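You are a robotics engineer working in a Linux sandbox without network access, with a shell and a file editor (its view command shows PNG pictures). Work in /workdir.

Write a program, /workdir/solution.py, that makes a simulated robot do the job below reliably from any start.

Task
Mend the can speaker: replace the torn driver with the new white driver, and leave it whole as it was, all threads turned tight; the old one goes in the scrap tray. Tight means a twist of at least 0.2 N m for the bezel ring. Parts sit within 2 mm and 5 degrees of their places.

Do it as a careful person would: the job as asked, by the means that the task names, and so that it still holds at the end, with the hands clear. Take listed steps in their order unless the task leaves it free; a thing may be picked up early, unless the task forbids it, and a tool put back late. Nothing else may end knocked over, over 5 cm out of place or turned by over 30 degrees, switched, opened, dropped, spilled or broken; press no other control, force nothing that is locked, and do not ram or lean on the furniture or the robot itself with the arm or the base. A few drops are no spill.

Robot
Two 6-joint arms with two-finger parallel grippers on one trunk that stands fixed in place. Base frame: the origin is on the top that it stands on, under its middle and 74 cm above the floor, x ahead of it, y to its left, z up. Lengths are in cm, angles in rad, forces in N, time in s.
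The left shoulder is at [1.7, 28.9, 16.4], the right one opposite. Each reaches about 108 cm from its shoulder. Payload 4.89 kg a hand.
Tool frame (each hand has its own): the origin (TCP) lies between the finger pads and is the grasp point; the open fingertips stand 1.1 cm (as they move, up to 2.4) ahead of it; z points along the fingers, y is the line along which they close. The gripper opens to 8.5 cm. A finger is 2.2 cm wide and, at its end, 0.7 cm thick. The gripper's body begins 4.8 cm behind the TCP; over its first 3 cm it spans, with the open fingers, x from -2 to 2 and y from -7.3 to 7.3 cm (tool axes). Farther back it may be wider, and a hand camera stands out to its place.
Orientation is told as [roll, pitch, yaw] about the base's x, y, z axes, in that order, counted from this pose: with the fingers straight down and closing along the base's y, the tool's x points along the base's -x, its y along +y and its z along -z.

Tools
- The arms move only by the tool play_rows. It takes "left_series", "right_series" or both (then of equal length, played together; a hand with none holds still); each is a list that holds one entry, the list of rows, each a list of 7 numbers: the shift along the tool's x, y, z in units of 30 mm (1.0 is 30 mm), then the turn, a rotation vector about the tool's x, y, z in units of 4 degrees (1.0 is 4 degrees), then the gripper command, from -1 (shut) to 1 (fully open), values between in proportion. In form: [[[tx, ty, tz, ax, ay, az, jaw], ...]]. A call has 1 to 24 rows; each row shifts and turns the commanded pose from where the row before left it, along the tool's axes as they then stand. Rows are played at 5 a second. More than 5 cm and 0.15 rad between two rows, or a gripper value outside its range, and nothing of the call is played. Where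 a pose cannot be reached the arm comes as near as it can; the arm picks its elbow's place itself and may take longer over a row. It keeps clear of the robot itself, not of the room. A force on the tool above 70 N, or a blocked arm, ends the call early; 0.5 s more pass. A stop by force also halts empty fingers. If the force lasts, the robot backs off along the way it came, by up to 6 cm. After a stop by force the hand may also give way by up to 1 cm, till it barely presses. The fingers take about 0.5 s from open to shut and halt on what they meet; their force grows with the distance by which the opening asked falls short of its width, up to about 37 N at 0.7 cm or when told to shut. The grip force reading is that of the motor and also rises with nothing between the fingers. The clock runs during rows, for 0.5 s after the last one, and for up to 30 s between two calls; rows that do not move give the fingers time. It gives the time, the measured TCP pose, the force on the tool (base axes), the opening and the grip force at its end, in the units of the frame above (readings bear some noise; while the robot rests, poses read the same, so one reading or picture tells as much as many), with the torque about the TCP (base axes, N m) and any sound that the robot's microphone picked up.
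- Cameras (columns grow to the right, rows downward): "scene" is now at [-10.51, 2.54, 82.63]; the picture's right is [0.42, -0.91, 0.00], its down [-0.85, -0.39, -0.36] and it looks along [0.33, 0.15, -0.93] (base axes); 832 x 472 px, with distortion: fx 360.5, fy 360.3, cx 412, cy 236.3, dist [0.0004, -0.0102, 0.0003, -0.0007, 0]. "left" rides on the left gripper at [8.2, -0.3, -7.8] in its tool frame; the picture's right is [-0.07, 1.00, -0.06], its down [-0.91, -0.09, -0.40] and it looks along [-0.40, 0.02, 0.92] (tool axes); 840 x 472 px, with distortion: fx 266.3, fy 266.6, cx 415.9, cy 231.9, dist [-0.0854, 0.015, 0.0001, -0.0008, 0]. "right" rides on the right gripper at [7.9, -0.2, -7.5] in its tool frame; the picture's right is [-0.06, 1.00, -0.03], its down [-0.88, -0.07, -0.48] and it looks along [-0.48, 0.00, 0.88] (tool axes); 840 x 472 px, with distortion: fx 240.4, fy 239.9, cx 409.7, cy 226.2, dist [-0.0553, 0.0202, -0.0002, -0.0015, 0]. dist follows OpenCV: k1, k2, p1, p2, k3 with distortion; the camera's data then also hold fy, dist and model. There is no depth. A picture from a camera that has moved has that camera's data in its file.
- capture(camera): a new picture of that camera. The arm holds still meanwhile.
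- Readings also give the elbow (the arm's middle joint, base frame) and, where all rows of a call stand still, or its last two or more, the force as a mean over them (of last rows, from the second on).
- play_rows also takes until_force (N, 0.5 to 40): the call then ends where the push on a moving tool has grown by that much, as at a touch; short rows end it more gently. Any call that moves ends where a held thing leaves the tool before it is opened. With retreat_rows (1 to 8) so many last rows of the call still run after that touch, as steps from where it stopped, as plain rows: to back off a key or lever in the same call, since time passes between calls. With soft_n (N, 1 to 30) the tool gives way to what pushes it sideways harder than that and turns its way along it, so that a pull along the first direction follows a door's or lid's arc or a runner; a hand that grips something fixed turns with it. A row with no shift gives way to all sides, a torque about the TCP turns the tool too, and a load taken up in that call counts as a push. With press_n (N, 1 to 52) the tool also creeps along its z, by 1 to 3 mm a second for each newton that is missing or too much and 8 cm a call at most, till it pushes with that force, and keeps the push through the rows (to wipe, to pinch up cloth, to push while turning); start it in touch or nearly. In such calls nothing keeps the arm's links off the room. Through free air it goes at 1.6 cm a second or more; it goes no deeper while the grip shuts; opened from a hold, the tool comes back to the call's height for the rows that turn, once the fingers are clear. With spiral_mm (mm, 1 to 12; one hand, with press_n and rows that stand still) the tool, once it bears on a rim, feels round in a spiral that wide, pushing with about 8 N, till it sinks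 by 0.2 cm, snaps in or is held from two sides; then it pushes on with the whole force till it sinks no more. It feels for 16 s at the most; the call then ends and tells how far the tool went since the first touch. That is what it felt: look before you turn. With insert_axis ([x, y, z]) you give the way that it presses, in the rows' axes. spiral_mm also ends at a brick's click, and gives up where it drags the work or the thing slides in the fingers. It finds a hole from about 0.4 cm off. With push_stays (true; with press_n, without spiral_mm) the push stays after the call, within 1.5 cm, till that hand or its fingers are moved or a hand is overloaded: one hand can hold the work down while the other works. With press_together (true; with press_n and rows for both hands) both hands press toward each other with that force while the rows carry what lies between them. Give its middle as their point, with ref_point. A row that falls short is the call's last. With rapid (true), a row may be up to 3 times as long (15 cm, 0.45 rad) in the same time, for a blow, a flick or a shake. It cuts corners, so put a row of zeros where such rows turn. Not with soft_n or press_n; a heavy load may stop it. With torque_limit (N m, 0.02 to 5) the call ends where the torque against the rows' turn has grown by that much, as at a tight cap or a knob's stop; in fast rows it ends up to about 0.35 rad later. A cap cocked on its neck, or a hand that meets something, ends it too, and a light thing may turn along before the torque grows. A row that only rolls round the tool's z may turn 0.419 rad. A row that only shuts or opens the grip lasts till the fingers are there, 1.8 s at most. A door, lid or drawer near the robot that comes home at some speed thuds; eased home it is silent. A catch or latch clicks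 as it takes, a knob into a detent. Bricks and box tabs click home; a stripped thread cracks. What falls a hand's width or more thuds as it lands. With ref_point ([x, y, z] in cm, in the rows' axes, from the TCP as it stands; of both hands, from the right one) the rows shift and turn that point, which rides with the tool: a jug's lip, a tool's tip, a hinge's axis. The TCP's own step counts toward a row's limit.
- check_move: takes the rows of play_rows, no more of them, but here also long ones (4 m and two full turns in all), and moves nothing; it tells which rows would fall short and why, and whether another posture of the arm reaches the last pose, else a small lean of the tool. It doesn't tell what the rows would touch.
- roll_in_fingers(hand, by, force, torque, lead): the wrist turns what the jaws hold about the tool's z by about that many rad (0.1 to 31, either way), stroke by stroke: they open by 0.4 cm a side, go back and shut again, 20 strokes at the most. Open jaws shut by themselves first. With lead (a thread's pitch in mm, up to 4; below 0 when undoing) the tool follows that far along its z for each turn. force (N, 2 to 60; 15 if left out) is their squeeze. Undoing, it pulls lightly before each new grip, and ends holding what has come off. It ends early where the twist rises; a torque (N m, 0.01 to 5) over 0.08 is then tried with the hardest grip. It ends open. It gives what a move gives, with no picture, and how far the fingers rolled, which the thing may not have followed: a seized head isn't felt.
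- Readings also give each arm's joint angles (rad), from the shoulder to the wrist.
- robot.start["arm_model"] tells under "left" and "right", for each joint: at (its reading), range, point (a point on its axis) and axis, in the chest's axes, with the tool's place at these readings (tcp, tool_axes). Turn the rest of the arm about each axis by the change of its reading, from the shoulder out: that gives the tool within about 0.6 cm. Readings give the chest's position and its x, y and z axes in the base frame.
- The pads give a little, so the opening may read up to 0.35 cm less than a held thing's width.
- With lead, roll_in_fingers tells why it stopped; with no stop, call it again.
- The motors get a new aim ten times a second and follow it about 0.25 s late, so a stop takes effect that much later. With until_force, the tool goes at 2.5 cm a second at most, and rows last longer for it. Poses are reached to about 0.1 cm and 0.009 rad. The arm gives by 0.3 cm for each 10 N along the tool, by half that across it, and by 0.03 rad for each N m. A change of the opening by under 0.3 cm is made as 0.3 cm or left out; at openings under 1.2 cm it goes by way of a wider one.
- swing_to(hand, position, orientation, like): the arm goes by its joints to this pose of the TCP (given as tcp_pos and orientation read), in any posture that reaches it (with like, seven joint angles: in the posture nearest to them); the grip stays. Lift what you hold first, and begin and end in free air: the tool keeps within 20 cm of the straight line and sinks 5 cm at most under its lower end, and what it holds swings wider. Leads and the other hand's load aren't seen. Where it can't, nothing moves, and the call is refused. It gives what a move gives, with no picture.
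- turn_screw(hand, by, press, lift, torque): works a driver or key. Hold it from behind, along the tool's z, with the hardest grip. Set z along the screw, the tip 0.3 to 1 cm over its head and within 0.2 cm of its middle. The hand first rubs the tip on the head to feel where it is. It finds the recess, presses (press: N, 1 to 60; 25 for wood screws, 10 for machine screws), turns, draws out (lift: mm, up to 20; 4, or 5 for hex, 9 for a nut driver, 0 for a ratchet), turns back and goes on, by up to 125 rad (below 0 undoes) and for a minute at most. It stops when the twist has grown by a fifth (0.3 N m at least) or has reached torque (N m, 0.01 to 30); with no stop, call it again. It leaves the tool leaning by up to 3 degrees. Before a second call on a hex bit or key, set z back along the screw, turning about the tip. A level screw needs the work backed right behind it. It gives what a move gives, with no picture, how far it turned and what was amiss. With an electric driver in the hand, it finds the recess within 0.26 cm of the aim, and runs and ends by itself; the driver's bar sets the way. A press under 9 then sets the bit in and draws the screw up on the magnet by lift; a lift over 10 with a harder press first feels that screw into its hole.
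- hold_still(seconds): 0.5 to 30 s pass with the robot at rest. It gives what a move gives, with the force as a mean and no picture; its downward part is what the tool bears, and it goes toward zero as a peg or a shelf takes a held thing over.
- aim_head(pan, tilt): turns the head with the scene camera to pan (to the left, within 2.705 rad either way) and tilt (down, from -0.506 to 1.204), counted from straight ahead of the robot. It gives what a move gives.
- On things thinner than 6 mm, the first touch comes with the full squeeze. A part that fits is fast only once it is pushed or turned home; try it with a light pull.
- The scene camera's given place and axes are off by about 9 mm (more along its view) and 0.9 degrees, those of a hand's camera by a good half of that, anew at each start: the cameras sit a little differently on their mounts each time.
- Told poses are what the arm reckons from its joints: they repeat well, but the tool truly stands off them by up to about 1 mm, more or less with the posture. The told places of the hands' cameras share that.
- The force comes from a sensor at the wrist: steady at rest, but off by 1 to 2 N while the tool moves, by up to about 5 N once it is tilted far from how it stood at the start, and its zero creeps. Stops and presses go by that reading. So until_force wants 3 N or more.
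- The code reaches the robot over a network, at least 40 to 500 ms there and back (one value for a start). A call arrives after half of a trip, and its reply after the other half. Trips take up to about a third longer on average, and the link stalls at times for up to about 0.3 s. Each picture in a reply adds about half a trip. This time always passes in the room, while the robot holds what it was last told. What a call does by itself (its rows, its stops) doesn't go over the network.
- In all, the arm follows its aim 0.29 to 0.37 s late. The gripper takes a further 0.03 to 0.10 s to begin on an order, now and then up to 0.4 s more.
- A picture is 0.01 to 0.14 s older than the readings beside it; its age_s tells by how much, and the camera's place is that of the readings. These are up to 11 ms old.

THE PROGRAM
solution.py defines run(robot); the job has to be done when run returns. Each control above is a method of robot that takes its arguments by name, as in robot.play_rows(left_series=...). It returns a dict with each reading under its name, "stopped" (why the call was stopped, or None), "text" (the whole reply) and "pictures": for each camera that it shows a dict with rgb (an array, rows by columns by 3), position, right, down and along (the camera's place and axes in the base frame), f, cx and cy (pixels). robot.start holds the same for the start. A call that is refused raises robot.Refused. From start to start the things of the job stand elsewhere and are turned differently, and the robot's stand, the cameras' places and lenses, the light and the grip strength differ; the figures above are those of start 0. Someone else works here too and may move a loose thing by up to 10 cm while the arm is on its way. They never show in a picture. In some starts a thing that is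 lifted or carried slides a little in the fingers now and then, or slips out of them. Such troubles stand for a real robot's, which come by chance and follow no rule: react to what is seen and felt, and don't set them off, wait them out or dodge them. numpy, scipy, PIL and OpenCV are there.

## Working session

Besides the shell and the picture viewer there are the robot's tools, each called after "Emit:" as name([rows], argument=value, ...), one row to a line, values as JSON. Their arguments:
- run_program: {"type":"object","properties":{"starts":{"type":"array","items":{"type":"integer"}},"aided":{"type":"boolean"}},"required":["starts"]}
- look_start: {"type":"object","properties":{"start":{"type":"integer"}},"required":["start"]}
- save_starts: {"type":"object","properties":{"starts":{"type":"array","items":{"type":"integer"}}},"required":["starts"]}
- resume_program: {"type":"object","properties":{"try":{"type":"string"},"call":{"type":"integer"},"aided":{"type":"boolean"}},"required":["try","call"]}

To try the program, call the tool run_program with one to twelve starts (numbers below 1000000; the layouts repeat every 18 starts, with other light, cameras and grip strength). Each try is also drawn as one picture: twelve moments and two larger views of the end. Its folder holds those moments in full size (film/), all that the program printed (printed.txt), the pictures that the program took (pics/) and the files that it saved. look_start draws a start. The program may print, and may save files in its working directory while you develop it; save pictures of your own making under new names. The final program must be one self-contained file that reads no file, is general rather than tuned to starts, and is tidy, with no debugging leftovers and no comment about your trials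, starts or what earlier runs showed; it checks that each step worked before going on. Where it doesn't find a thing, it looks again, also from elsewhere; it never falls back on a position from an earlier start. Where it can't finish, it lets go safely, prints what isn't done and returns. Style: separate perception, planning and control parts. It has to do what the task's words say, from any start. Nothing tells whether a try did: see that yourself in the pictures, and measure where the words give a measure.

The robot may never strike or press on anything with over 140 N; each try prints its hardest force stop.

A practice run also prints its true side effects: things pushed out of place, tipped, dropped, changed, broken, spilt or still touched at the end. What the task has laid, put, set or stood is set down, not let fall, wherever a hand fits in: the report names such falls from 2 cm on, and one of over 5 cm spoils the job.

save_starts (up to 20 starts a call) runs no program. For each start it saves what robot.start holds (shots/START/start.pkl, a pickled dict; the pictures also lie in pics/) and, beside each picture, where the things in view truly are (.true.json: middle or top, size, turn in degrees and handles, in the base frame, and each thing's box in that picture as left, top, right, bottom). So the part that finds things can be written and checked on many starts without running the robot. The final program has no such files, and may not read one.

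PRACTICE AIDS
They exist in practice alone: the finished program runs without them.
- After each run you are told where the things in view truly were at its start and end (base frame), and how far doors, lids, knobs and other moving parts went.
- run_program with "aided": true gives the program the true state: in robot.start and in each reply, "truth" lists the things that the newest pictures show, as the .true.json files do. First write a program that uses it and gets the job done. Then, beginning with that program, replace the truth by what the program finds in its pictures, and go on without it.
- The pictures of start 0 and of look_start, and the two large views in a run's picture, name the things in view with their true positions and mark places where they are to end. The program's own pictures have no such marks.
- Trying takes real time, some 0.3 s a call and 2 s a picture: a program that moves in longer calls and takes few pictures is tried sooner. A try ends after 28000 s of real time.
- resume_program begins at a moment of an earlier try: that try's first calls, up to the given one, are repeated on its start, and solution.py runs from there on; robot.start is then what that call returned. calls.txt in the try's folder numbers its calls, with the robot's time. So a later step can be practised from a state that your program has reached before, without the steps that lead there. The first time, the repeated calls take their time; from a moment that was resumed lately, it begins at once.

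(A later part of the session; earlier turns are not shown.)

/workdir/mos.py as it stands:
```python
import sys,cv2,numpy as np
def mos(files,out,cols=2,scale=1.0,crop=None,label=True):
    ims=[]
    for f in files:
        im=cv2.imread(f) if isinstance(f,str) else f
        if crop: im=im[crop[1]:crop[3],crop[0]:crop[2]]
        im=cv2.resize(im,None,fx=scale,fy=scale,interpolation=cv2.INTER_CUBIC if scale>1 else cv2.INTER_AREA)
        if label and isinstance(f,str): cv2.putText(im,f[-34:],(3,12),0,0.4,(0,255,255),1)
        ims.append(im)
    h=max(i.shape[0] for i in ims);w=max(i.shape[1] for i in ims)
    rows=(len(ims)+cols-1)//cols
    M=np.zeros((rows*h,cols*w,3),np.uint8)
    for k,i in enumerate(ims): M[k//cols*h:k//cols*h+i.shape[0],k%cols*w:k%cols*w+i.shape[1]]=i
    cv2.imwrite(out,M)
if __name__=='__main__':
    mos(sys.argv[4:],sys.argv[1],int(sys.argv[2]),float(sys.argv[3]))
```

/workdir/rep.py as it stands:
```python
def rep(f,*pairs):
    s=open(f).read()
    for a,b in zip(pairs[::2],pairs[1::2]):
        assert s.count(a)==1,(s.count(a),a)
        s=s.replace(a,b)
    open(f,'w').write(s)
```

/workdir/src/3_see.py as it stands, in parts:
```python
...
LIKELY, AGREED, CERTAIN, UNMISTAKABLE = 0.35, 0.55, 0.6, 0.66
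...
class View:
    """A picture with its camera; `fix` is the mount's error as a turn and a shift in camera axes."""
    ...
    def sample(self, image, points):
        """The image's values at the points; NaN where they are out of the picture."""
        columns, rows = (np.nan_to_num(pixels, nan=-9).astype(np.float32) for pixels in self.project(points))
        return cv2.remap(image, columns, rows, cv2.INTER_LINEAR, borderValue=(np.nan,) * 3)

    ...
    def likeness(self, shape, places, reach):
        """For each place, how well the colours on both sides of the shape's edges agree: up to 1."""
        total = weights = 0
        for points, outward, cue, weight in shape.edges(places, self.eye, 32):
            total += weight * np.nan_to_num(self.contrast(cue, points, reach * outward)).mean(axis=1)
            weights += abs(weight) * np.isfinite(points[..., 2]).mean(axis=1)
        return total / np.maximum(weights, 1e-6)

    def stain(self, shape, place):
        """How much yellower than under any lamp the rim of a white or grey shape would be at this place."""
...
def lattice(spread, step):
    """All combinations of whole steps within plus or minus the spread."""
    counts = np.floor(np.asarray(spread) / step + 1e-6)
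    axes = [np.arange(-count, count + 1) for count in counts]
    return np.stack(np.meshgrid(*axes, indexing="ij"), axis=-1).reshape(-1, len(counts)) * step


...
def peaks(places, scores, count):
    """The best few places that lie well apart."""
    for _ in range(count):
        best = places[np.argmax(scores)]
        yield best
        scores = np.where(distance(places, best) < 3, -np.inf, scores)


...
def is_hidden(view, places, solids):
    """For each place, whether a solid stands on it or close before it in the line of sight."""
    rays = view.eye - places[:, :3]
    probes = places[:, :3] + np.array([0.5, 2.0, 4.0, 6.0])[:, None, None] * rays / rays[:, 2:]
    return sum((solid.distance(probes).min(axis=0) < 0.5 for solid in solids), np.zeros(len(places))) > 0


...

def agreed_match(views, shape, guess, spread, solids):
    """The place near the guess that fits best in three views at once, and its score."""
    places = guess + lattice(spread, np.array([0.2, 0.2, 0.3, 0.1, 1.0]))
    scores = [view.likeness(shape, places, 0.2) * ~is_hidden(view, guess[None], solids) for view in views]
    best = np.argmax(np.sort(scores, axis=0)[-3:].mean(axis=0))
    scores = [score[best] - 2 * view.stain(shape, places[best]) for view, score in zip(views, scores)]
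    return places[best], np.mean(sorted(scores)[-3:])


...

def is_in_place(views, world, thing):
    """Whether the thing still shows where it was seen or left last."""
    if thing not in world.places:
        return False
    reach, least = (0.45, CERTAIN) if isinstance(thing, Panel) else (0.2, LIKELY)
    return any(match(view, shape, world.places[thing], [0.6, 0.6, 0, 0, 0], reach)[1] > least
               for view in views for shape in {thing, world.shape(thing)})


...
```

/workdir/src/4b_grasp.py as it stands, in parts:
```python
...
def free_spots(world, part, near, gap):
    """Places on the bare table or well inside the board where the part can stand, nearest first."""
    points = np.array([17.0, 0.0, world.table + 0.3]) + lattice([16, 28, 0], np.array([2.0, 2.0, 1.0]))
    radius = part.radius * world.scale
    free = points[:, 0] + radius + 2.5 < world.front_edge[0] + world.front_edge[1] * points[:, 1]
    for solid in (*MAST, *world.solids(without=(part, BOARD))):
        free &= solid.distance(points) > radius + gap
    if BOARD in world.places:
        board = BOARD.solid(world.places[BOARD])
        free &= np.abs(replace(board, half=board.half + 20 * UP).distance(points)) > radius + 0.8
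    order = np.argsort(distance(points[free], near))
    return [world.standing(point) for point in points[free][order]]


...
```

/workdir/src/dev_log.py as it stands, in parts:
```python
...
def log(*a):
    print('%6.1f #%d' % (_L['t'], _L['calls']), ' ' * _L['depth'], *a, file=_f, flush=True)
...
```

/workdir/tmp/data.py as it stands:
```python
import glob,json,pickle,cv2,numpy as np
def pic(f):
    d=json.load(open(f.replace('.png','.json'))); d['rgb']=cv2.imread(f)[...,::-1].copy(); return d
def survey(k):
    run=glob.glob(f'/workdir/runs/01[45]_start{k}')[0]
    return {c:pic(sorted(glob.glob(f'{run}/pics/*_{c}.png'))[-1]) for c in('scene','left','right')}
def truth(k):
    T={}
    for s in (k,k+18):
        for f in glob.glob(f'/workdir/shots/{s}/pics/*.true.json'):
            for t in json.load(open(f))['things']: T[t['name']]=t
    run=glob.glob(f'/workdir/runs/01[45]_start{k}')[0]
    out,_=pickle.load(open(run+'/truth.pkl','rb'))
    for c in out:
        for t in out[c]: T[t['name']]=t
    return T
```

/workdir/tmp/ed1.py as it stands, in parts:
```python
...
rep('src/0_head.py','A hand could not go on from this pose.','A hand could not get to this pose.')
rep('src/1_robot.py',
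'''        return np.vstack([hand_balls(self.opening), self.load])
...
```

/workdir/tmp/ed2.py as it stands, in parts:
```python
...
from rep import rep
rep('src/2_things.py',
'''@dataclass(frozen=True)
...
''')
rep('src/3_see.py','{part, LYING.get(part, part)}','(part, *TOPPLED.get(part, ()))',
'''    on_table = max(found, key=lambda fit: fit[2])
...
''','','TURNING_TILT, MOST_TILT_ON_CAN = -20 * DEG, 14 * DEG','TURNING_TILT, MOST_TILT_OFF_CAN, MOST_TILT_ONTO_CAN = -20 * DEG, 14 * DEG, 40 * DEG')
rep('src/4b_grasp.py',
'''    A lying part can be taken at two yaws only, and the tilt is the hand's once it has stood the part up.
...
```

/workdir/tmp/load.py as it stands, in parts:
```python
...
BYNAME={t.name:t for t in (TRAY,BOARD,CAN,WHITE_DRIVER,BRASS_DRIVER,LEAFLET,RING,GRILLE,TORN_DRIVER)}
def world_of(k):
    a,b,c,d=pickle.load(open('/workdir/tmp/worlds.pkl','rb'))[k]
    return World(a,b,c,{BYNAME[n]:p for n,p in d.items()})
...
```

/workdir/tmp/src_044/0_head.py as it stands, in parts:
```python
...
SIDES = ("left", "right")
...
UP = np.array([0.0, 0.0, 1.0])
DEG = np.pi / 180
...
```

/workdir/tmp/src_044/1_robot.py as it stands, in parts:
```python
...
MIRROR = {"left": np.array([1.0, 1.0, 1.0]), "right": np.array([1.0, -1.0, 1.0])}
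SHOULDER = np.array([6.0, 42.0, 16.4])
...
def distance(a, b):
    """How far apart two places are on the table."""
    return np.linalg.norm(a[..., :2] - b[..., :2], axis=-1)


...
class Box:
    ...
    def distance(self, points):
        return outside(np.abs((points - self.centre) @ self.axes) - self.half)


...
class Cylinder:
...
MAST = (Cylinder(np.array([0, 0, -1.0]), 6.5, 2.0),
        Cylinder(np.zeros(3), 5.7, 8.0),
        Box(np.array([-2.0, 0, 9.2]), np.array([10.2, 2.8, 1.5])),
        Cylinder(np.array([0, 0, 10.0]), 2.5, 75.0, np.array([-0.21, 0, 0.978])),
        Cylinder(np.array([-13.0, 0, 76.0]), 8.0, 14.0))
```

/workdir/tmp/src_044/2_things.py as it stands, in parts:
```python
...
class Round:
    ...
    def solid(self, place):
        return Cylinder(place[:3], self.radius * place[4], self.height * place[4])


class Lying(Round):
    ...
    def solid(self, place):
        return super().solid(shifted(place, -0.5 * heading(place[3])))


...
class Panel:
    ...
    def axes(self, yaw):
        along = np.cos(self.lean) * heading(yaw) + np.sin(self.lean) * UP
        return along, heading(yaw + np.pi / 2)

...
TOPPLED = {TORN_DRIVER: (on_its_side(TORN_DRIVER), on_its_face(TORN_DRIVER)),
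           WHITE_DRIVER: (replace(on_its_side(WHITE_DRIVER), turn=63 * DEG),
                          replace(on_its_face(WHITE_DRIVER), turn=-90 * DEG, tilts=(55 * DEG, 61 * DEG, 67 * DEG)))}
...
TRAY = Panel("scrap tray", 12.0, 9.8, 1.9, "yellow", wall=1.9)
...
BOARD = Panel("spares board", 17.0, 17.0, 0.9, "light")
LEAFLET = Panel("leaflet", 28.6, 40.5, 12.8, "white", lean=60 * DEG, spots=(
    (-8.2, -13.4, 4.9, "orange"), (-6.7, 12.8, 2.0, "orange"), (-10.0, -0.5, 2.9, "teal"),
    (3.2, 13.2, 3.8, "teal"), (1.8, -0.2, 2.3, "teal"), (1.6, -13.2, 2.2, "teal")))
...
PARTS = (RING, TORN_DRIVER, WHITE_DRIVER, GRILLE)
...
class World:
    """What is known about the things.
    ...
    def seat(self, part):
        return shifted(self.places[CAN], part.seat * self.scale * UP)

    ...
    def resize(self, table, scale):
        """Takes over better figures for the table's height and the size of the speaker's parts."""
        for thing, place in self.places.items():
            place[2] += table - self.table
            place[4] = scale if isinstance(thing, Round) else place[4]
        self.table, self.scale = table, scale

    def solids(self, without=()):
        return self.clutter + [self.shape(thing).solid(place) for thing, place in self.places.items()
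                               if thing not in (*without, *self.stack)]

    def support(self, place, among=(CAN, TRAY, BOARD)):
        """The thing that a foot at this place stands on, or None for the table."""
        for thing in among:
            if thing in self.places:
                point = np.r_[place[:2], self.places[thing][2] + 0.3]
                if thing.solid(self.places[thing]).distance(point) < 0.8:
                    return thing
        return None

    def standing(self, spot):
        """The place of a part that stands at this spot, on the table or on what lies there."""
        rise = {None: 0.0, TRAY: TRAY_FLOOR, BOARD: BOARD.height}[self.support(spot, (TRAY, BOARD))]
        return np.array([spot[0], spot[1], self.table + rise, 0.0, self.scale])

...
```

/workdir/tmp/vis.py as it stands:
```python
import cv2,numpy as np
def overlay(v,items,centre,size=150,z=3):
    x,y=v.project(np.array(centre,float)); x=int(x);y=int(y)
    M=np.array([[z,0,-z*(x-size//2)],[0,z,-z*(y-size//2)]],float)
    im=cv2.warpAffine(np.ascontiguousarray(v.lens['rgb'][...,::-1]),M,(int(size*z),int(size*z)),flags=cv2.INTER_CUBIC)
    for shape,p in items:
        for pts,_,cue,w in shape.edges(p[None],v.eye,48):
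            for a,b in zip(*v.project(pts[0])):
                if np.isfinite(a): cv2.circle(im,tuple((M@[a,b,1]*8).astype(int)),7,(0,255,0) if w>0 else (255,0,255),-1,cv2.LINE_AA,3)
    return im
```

```bash
cd /workdir && cat > tmp/cs.py <<'E'
import os; os.environ['OMP_NUM_THREADS']=os.environ['OPENBLAS_NUM_THREADS']='1'
exec(open('tmp/load.py').read()); import re; cv2.setNumThreads(1)
CS=sum((pickle.load(open('tmp/cases%d.pkl'%i,'rb')) for i in (0,1)),[])
def extra(s,t,table,scale,fix,places):
    W=world_of(int(s.split('start')[1])%18); P={a.name:np.r_[b[:2],table,b[3:]] for a,b in W.places.items() if a in (LEAFLET,TRAY,BOARD)}
    P.update({a:np.r_[b,table,0,scale] for a,b in places.items()})
    CS.append((s,0,8,'torn driver',np.array(t),63,table,scale,W.front_edge,P,{k:np.r_[np.array(f[:3])*DEG,f[3:]] for k,f in zip(SIDES,fix)},sorted(glob.glob('runs/%s/pics/*.png'%s))[-8:]))
extra('045_start190',[18.3,22.4,0],-.61,1.01,([.06,.33,.4,-.42,-.43,1.03],[-.12,.15,-.15,.28,.11,.5]),{'can':[19.2,3.5],'white driver':[17.8,-11.3],'grille':[23,-4.1],'bezel ring':[22.5,13.8],'brass driver':[27.4,-45.9]})
extra('045_start195',[27.5,9.1,0],-.67,.99,([-.73,-.17,.4,.12,.06,.47],[-.41,.37,-.28,.39,.3,.42]),{'can':[20.9,10],'white driver':[14,-.8],'grille':[21,-6],'bezel ring':[22.9,22.1],'brass driver':[-4.6,31.2]})
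CS.sort(key=lambda c:c[:2])
def case(c):
    s,n,m,name,t,tilt,table,scale,edge,P,fix,files=c
    w=World(table,scale,edge,{BYNAME[a]:b for a,b in P.items()},stack=[])
    return [View(pic(f),fix[f.split('_')[-1][:-4]]) for f in files],w,BYNAME[name],t
E
cat > tmp/t11.py <<'E'
exec(open('tmp/cs.py').read())
def oddness(views,world,solids):
    points=np.array([16,0,world.table+1.2])+lattice([26,46,0],0.5).reshape(105,185,3)
    D=[]
    for view in views:
        col=view.sample(view.rgb,points); seen=np.isfinite(col[...,0])&~is_hidden(view,points.reshape(-1,3)-1.2*UP,solids).reshape(105,185)
        c=(45*np.log(np.nan_to_num(col)+8)).astype(np.uint8); d=c.astype(np.float32)-cv2.medianBlur(c,21)
        d=np.linalg.norm(d-0.7*d.mean(-1,keepdims=True),axis=-1)
        D.append(np.where(seen,np.minimum(d/20,1),np.nan))
    import warnings; warnings.simplefilter('ignore')
    return points,cv2.GaussianBlur(np.nan_to_num(np.nanmedian(D,axis=0)),(0,0),2.0)
ims=[];R=[]
for c in CS[int(sys.argv[1])::2]:
    V,w,part,t=case(c); solids=[*MAST,*w.solids(without=(part,TRAY,BOARD))]+[Box(np.r_[SHOULDER[:2],0]*MIRROR[s],np.array([10,10,8.])) for s in SIDES]
    t0=time.time(); P,o=oddness(V,w,solids); o*=P[...,0]<w.front_edge[0]+w.front_edge[1]*P[...,1]
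    pk=np.array(list(peaks(P.reshape(-1,3),(o*(o==cv2.dilate(o,np.ones((5,5))))).ravel(),20))); d=distance(pk,t); rank=np.argmax(d<2.5) if (d<2.5).any() else 99
    R.append('%s:%d r%d %.1f'%(c[0][-3:],c[1],rank,d.min()))
    if rank>0 or len(ims)<2:
        im=cv2.resize(cv2.cvtColor((o*255).astype('uint8'),cv2.COLOR_GRAY2BGR),None,fx=2,fy=2); cv2.circle(im,(int((t[1]+46)*4),int((t[0]+10)*4)),14,(0,0,255)); cv2.putText(im,R[-1],(5,200),0,.5,(0,255,0)); ims.append(im)
print(' | '.join(R),time.time()-t0); mos(ims[:16],'tmp/a%s.png'%sys.argv[1],4)
E
time (python3 tmp/t11.py 0 & python3 tmp/t11.py 1; wait)
```

```text
141:37 r4 0.8 | 144:37 r4 0.4 | 146:39 r4 0.9 | 148:37 r1 0.4 | 150:40 r3 1.2 | 153:26 r0 0.8 | 158:44 r5 1.2 | 146:36 r4 0.8 | 146:54 r4 0.5 | 147:40 r4 0.5 | 149:40 r3 1.3 | 151:57 r1 0.1 | 154:48 r3 0.7 | 156:37 r1 0.6 | 146:39 r4 0.4 | 146:57 r4 0.3 | 147:40 r4 0.6 | 147:58 r4 0.6 | 149:40 r2 0.5 | 151:39 r0 0.9 | 154:39 r3 0.5 | 154:57 r3 0.1 | 177:37 r4 0.9 | 181:40 r2 1.2 | 182:47 r99 2.9 | 184:37 r4 0.3 | 184:55 r4 0.5 | 186:37 r0 0.3 | 186:55 r3 0.5 | 187:36 r1 0.2 | 187:53 r3 0.5 | 188:49 r7 0.4 | 188:66 r2 0.1 | 188:84 r5 1.2 | 189:37 r2 0.8 | 189:55 r3 1.4 | 189:74 r3 0.4 | 191:31 r1 0.4 | 191:52 r1 0.2 | 191:78 r2 0.7 | 191:96 r3 0.9 | 192:37 r99 3.7 | 193:37 r2 0.4 | 193:55 r8 0.8 | 193:81 r3 0.6 | 194:37 r3 0.0 | 194:53 r99 5.3 | 194:76 r0 0.6 | 194:84 r0 0.1 0.5630474090576172
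141:49 r4 0.8 | 144:49 r4 0.1 | 147:37 r3 1.0 | 148:49 r4 0.9 | 150:49 r12 0.7 | 158:36 r5 0.9 | 158:52 r2 0.1 | 146:45 r1 0.1 | 146:72 r2 0.6 | 147:58 r2 0.6 | 151:39 r0 0.7 | 154:39 r3 0.2 | 154:66 r3 0.1 | 156:46 r1 0.4 | 146:48 r4 0.5 | 146:75 r4 0.6 | 147:49 r4 0.6 | 147:67 r4 0.8 | 149:48 r2 0.2 | 151:57 r1 0.8 | 154:48 r3 0.7 | 172:45 r4 0.5 | 180:40 r1 1.4 | 182:39 r4 0.6 | 182:76 r2 0.3 | 184:46 r1 0.3 | 184:64 r4 1.6 | 186:46 r5 1.1 | 186:97 r99 127.7 | 187:44 r0 0.5 | 188:37 r6 0.7 | 188:58 r4 0.7 | 188:75 r6 0.1 | 188:92 r1 0.5 | 189:46 r3 0.5 | 189:64 r3 0.9 | 190:0 r4 0.5 | 191:43 r1 2.1 | 191:70 r4 0.7 | 191:87 r2 1.0 | 191:107 r0 0.3 | 192:49 r3 1.5 | 193:46 r0 0.6 | 193:64 r2 0.1 | 193:89 r2 0.1 | 194:45 r0 0.4 | 194:69 r4 1.0 | 194:84 r0 0.0 | 195:0 r8 1.5 0.6439723968505859
real	0m38.824s
user	1m15.267s
sys	0m0.731s
```

View /workdir/tmp/a0.png

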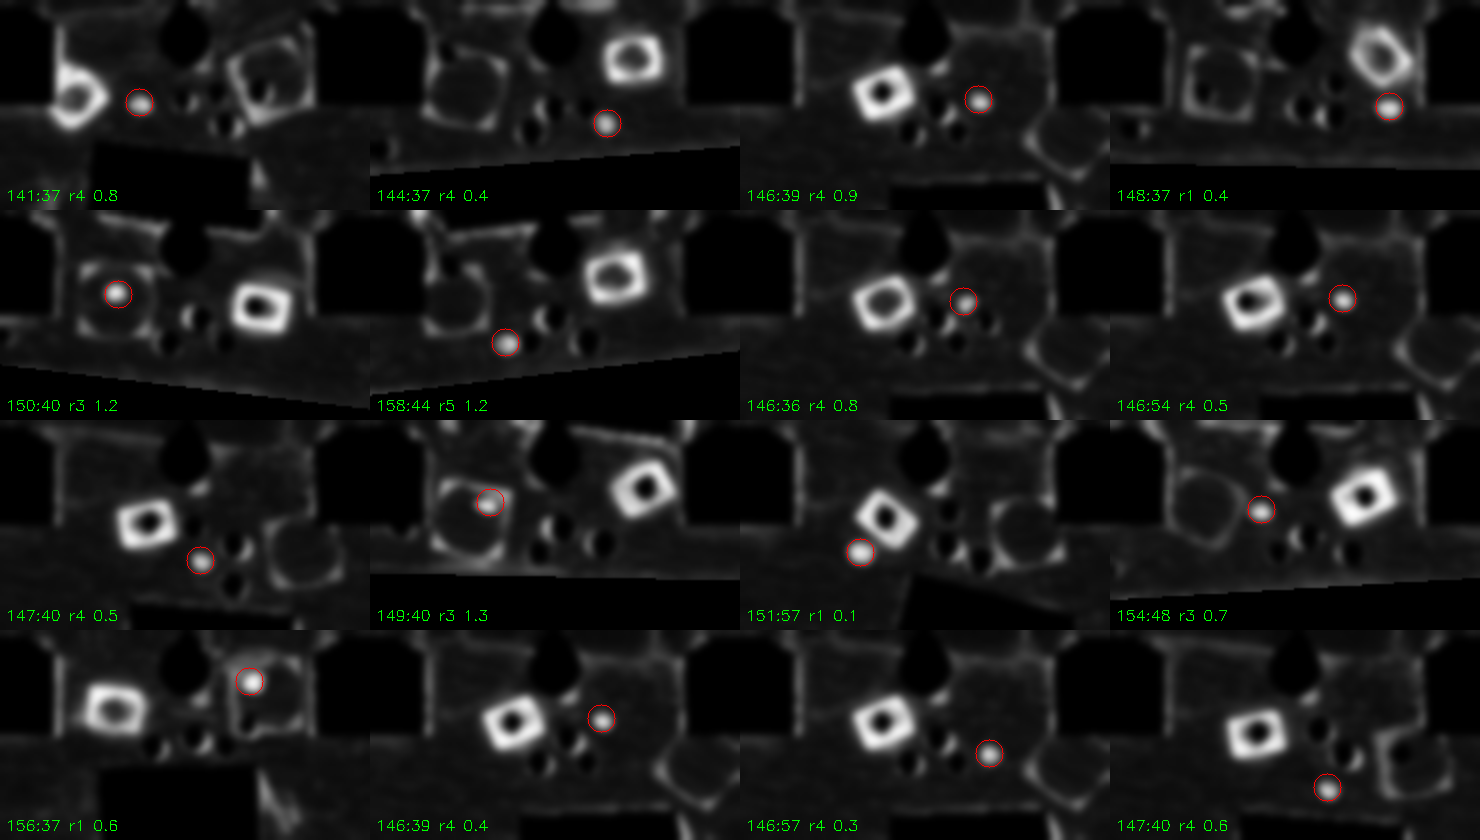

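```bash
cd /workdir && python3 - <<'E'
import re
s=open('src/3_see.py').read()
a=s.index('def agreed_match('); b=s.index('def is_in_place(')
new='''def screens(world, thing):
    """The solids behind which the thing may be hidden."""
    return [*MAST, *ARM_FEET, *world.solids(without=(thing, TRAY, BOARD))]


def odd_spots(views, world, part):
    """Places where something unknown of a part's size stands out from the ground, the most distinct first."""
    points = np.array([16, 0, world.table]) + lattice([26, 46, 0], 0.5).reshape(105, 185, 3)
    layers = []
    for view in views:
        colours = np.log(view.sample(view.rgb, points + 1.2 * UP) + 8)
        change = colours - cv2.medianBlur(np.uint8(45 * np.nan_to_num(colours)), 21) / 45
        oddness = np.minimum(np.linalg.norm(change - 0.7 * change.mean(axis=-1, keepdims=True), axis=-1) / 0.45, 1)
        oddness[view.sample(view.cues["yellow"], points + 1.2 * UP) > 1.5] = 0
        layers.append(np.ma.array(oddness, mask=np.isnan(oddness) | is_hidden(view, points, screens(world, part))))
    oddness = np.ma.median(np.ma.stack(layers), axis=0).filled(0)
    blobs = cv2.GaussianBlur(oddness, (0, 0), 2.0) - 0.7 * cv2.GaussianBlur(oddness, (0, 0), 5.0)
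    blobs *= (blobs == cv2.dilate(blobs, np.ones((5, 5)))) & (world.edge_distance(points) > 0)
    return [world.standing(spot) for spot in peaks(points.reshape(-1, 3), blobs.ravel(), 6)]


def agreed_match(views, shape, place, spread):
    """The place near the given one that fits best in three views at once, and its score."""
    steps = np.array([1, 1, 1, 0.6, 1])
    for reach, step, extent in ((0.3, 0.36, spread), (0.2, 0.12, np.minimum(spread, 0.48 * steps))):
        places = place + lattice(extent, step * steps)
        scores = np.array([view.likeness(shape, places, reach) for view in views])
        best = np.argmax(np.sort(scores, axis=0)[-3:].sum(axis=0))
        place = places[best]
    scores = scores[:, best] - [2 * view.stain(shape, place) for view in views]
    return place, np.sort(scores)[-3:].sum() / 3


def identify(views, world, part, spots):
    """The shape and place of the part if it stands or lies at one of the spots, else None."""
    best, least_score = None, UNMISTAKABLE
    for spot in spots:
        showing = [view for view in views if not is_hidden(view, spot, screens(world, part))] or views
        for shape in (part, *TOPPLED.get(part, ())):
            place, score = agreed_match(showing, shape, spot, [2.2, 2.2, 0, np.pi * bool(shape.lean), 0])
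            if score > least_score:
                best, least_score = (shape, place), score
    return best


def find_on_can(views, world, part):
    place, score = agreed_match(views, part, world.seat(part), [2.4, 2.4, 1.1, 0, 0])
    return place if score > CERTAIN else None


def find_in_tray(views, world):
    """Where something lies in the tray, whichever way up; None if the tray is empty."""
    tray = TRAY.solid(world.places[TRAY])
    points = tray.centre + lattice([*tray.half[:2] - 1.3, 0], 0.25) @ tray.axes.T
    hues = [np.nan_to_num(view.sample(view.cues["yellow"], points[None]))[0] for view in views]
    covered = np.all([hue < 0.4 * np.percentile(hues, 80) for hue in hues], axis=0)
    return world.standing(points[covered].mean(axis=0)) if covered.mean() > 0.03 else None


'''
s=s[:a]+new+s[b:]
open('src/3_see.py','w').write(s)
from rep import rep
rep('src/3_see.py','''    rays = view.eye - places[:, :3]
    probes = places[:, :3] + np.array([0.5, 2.0, 4.0, 6.0])[:, None, None] * rays / rays[:, 2:]
    return sum((solid.distance(probes).min(axis=0) < 0.5 for solid in solids), np.zeros(len(places))) > 0
''','''    rays = view.eye - places[..., :3]
    probes = places[..., :3] + np.multiply.outer([0.5, 2.0, 4.0, 6.0], rays / rays[..., 2:])
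    return sum((solid.distance(probes).min(axis=0) < 0.5 for solid in solids), np.zeros(places.shape[:-1])) > 0
''')
rep('src/1_robot.py','''        Cylinder(np.array([-13.0, 0, 76.0]), 8.0, 14.0))
''','''        Cylinder(np.array([-13.0, 0, 76.0]), 8.0, 14.0))
ARM_FEET = tuple(Box(SHOULDER * MIRROR[side] * [1, 1, 0], np.array([9.0, 9.0, 8.0])) for side in SIDES)
''')
rep('src/2_things.py','''    def support(self''','''    def edge_distance(self, points):
        """How far the points are from the table's front edge; negative beyond it."""
        return self.front_edge[0] + self.front_edge[1] * points[..., 1] - points[..., 0]

    def support(self''')
rep('src/4b_grasp.py','points[:, 0] + radius + 2.5 < world.front_edge[0] + world.front_edge[1] * points[:, 1]','world.edge_distance(points) > radius + 2.5')
E
cat > tmp/t11.py <<'E'
exec(open('tmp/cs.py').read())
_am=agreed_match; F=[]
def kind(s): return 'side' if s.lean else 'face' if s.grip_radius else 'up'
def agreed_match(*a): x=_am(*a); F.append((x[1],kind(a[1]),x[0])); return x
T=[];X=[]
for c in CS[int(sys.argv[1])::2]:
    V,w,part,t=case(c); F.clear(); t0=time.time(); S=odd_spots(V,w,part); d=distance(np.array(S),t); rank=np.argmax(d<2.5) if (d<2.5).any() else 99
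    f=identify(V,w,part,S); T.append(time.time()-t0)
    top=lambda c:max([x[:2] for x in F if c(x)],default=(0,''))
    tr,fa=top(lambda x:distance(x[2],t)<3),top(lambda x:distance(x[2],t)>3); cross=(0,'')
    for o in PARTS:
        if o in w.places:
            F.clear(); identify(V,replace(w,places={a:b for a,b in w.places.items() if a is not o}),part,[w.places[o]]); cross=max(cross,(*top(lambda x:1),o.name[:4]))
    want={0:'up',63:'side',180:'face'}.get(c[5]); X.append((tr[0],fa[0],cross[0]))
    if rank>1 or not f or kind(f[0])!=want or fa[0]>.52 or cross[0]>.56 or tr[0]<.72:
        print(c[0][:3],c[0][-3:],c[1],part.name[:4],c[5],'tray'*(w.support(t) is TRAY),'rank',rank,'true %.2f %s'%tr,'false %.2f %s'%fa,'cross %.2f %s %s'%cross,flush=True)
print(np.percentile(T,[50,100]),np.percentile(X,[10,50,90],axis=0).T.ravel())
E
time (python3 tmp/t11.py 0 & python3 tmp/t11.py 1; wait)
```

```text
038 141 49 whit 63  rank 1 true 0.94 side false 0.54 side cross 0.61 side beze
038 141 37 torn 63  rank 1 true 0.67 side false 0.54 face cross 0.90 up beze
038 144 49 whit 63  rank 0 true 0.93 side false 0.43 side cross 0.58 side beze
038 144 37 torn 63  rank 0 true 0.85 side false 0.44 side cross 0.95 up beze
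038 146 39 whit 63  rank 0 true 0.83 side false 0.37 side cross 0.58 side beze
038 147 37 torn 63  rank 0 true 0.74 side false 0.46 side cross 0.91 up beze
038 148 37 torn 63  rank 0 true 0.89 side false 0.32 face cross 0.94 up beze
039 150 40 whit 0  rank 0 true 0.84 up false 0.40 side cross 0.64 face gril
039 150 49 whit 180  rank 99 true 0.00  false 0.42 side cross 0.63 face gril
039 158 36 torn 180  rank 1 true 0.87 face false 0.33 side cross 0.95 up beze
040 158 44 torn 180  rank 0 true 0.86 face false 0.34 side cross 0.98 up beze
040 158 52 torn 180 tray rank 0 true 0.90 face false 0.34 side cross 0.98 up beze
041 146 36 torn 63  rank 0 true 0.66 side false 0.43 side cross 0.96 up beze
041 146 45 torn 63 tray rank 0 true 0.83 side false 0.42 side cross 0.96 up beze
041 146 54 whit 63  rank 0 true 0.84 side false 0.38 side cross 0.57 side beze
041 146 72 whit 0  rank 0 true 0.91 up false 0.36 side cross 0.57 side beze
041 147 40 whit 63  rank 0 true 0.91 side false 0.39 side cross 0.57 face gril
041 147 58 whit 0  rank 0 true 0.94 up false 0.39 side cross 0.58 face gril
041 149 40 whit 63  rank 0 true 0.95 side false 0.33 side cross 0.70 side beze
041 151 57 whit 0  rank 0 true 0.94 up false 0.43 side cross 0.57 side beze
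041 154 39 whit 0  rank 0 true 0.93 up false 0.33 side cross 0.80 side beze
041 154 48 whit 63  rank 0 true 0.87 side false 0.34 side cross 0.83 side beze
041 154 66 whit 0  rank 0 true 0.96 up false 0.34 side cross 0.84 side beze
041 156 37 torn 63  rank 0 true 0.87 side false 0.49 side cross 0.91 up beze
041 156 46 torn 63 tray rank 0 true 0.82 side false 0.49 face cross 0.91 up beze
042 146 39 whit 63  rank 0 true 0.88 side false 0.37 side cross 0.59 side beze
042 146 48 whit 180  rank 0 true 0.81 face false 0.37 side cross 0.57 face gril
042 146 75 whit 0  rank 0 true 0.87 up false 0.36 side cross 0.58 side beze
042 146 57 whit 63  rank 0 true 0.91 side false 0.38 side cross 0.60 side beze
042 147 49 whit 180  rank 0 true 0.70 face false 0.38 side cross 0.53 face gril
042 149 48 whit 63  rank 0 true 0.82 side false 0.34 side cross 0.62 side beze
042 149 40 whit 63  rank 0 true 0.91 side false 0.35 side cross 0.57 side beze
042 151 39 whit 63  rank 0 true 0.95 side false 0.42 side cross 0.57 side beze
042 154 48 whit 63  rank 0 true 0.82 side false 0.34 side cross 0.83 side beze
042 154 39 whit 63  rank 0 true 0.87 side false 0.33 side cross 0.83 side beze
044 172 45 whit 0  rank 0 true 0.96 up false 0.33 side cross 0.81 side beze
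042 154 57 whit 0  rank 0 true 0.95 up false 0.23 side cross 0.82 side beze
044 177 37 torn 63  rank 0 true 0.67 side false 0.54 face cross 0.96 up beze
044 182 39 whit 63  rank 1 true 0.68 side false 0.51 side cross 0.59 face gril
044 181 40 whit 0  rank 0 true 0.93 up false 0.36 side cross 0.59 face gril
044 182 76 torn 0 tray rank 0 true 0.89 up false 0.43 face cross 0.96 up beze
044 182 47 torn 0 tray rank 0 true 0.90 up false 0.44 face cross 0.96 up beze
045 184 46 torn 180 tray rank 0 true 0.89 face false 0.26 side cross 0.97 up beze
045 184 37 torn 180  rank 0 true 0.90 face false 0.26 side cross 0.97 up beze
045 184 64 whit 63  rank 0 true 0.52 side false 0.39 up cross 0.64 side beze
045 184 55 whit 180  rank 0 true 0.74 face false 0.32 side cross 0.64 side beze
045 186 46 whit 180  rank 2 true 0.74 face false 0.36 side cross 0.55 side beze
045 186 37 torn 180 tray rank 0 true 0.92 face false 0.39 face cross 0.97 up beze
045 186 97 whit 63  rank 99 true 0.00  false 0.36 side cross 0.55 side beze
045 186 55 whit 180  rank 0 true 0.72 face false 0.36 side cross 0.55 side beze
045 187 44 torn 63 tray rank 0 true 0.86 side false 0.31 side cross 0.95 up beze
045 187 36 torn 63  rank 0 true 0.76 side false 0.34 side cross 0.95 up beze
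045 188 37 torn 12  rank 3 true 0.90 up false 0.33 face cross 0.98 up beze
045 188 49 whit 180  rank 99 true 0.00  false 0.43 side cross 0.59 side beze
045 188 75 whit 180  rank 1 true 0.67 face false 0.44 side cross 0.55 side beze
045 188 66 whit 0  rank 0 true 0.93 up false 0.42 side cross 0.57 side beze
045 188 92 whit 0  rank 0 true 0.96 up false 0.42 side cross 0.57 side beze
045 188 84 whit 63  rank 1 true 0.77 side false 0.43 side cross 0.59 side beze
045 189 46 whit 0  rank 0 true 0.98 up false 0.35 side cross 0.59 face gril
045 189 37 torn 63 tray rank 0 true 0.81 side false 0.41 side cross 0.98 up beze
045 189 64 whit 63  rank 1 true 0.88 side false 0.38 side cross 0.58 face gril
045 189 55 whit 63  rank 1 true 0.76 side false 0.42 side cross 0.59 face gril
045 190 0 torn 63  rank 0 true 0.46 side false 0.42 face cross 0.97 up beze
045 189 74 whit 0  rank 0 true 0.97 up false 0.36 side cross 0.58 face gril
045 191 43 torn 180  rank 0 true 0.82 face false 0.35 face cross 0.97 up beze
045 191 52 torn 180 tray rank 0 true 0.93 face false 0.34 face cross 0.96 up beze
045 191 87 whit 63  rank 0 true 0.85 side false 0.51 side cross 0.59 side beze
045 191 107 whit 0  rank 0 true 0.93 up false 0.51 side cross 0.58 side beze
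045 191 96 whit 63  rank 0 true 0.87 side false 0.39 side cross 0.58 side beze
045 192 49 whit 63  rank 0 true 0.70 side false 0.39 side cross 0.77 side beze
045 192 37 torn 0  rank 99 true 0.43 side false 0.32 side cross 0.93 up beze
045 193 46 torn 180 tray rank 0 true 0.89 face false 0.38 face cross 0.96 up beze
045 193 37 torn 180  rank 0 true 0.81 face false 0.42 face cross 0.96 up beze
045 193 64 whit 63  rank 0 true 0.88 side false 0.36 side cross 0.77 side beze
045 193 55 whit 180  rank 99 true 0.00  false 0.38 side cross 0.79 side beze
045 193 89 whit 63  rank 0 true 0.89 side false 0.35 side cross 0.76 side beze
045 193 81 whit 63  rank 0 true 0.80 side false 0.37 side cross 0.77 side beze
045 194 37 torn 63  rank 0 true 0.71 side false 0.23 side cross 0.98 up beze
045 194 45 torn 63 tray rank 0 true 0.87 side false 0.48 side cross 0.98 up beze
045 194 53 whit 0  rank 99 true 0.00  false 0.61 face cross 0.66 face gril
045 194 69 whit 63  rank 0 true 0.88 side false 0.31 side cross 0.65 face gril
045 194 76 whit 0  rank 0 true 0.98 up false 0.29 side cross 0.63 face gril
045 194 84 whit 63 tray rank 0 true 0.89 side false 0.30 side cross 0.63 face gril
045 194 84 torn 63 tray rank 0 true 0.81 side false 0.47 side cross 0.98 up beze
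[1.49 2.04] [0.67 0.86 0.94 0.32 0.38 0.45 0.55 0.64 0.97]
045 195 0 torn 63  rank 99 true 0.00  false 0.52 face cross 0.94 up beze
[1.5  1.92] [0.64 0.87 0.94 0.33 0.38 0.5  0.55 0.63 0.97]
real	1m46.489s
user	3m28.940s
sys	0m1.702s
```

```bash
cd /workdir && sed -i 's/blobs.ravel(), 6)/blobs.ravel(), 20)/' src/3_see.py && cat > tmp/t12.py <<'E'
exec(open('tmp/cs.py').read())
ims=[]
for c in CS:
    if (c[0][-3:],c[1]) in (('150',49),('193',55),('188',49),('195',0),('184',64),('190',0)):
        V,w,part,t=case(c); S=odd_spots(V,w,part); d=distance(np.array(S),t); print(c[:2],np.argmin(d),d.min(),identify(V,w,part,S) is not None)
        ims+=[overlay(v,[],t+UP,70,3) for v in (V[0],V[1],V[2],V[3])]
mos(ims,'tmp/a.png',8)
E
python3 tmp/t12.py
```

```text
('039_start150', 49) 13 1.1704699910719623 True
('045_start184', 64) 0 1.6492422502470652 False
('045_start188', 49) 8 0.6403124237432851 True
('045_start190', 0) 0 0.4999999999999993 False
('045_start193', 55) 11 0.7615773105863901 True
('045_start195', 0) 9 1.4866068747318508 False
```

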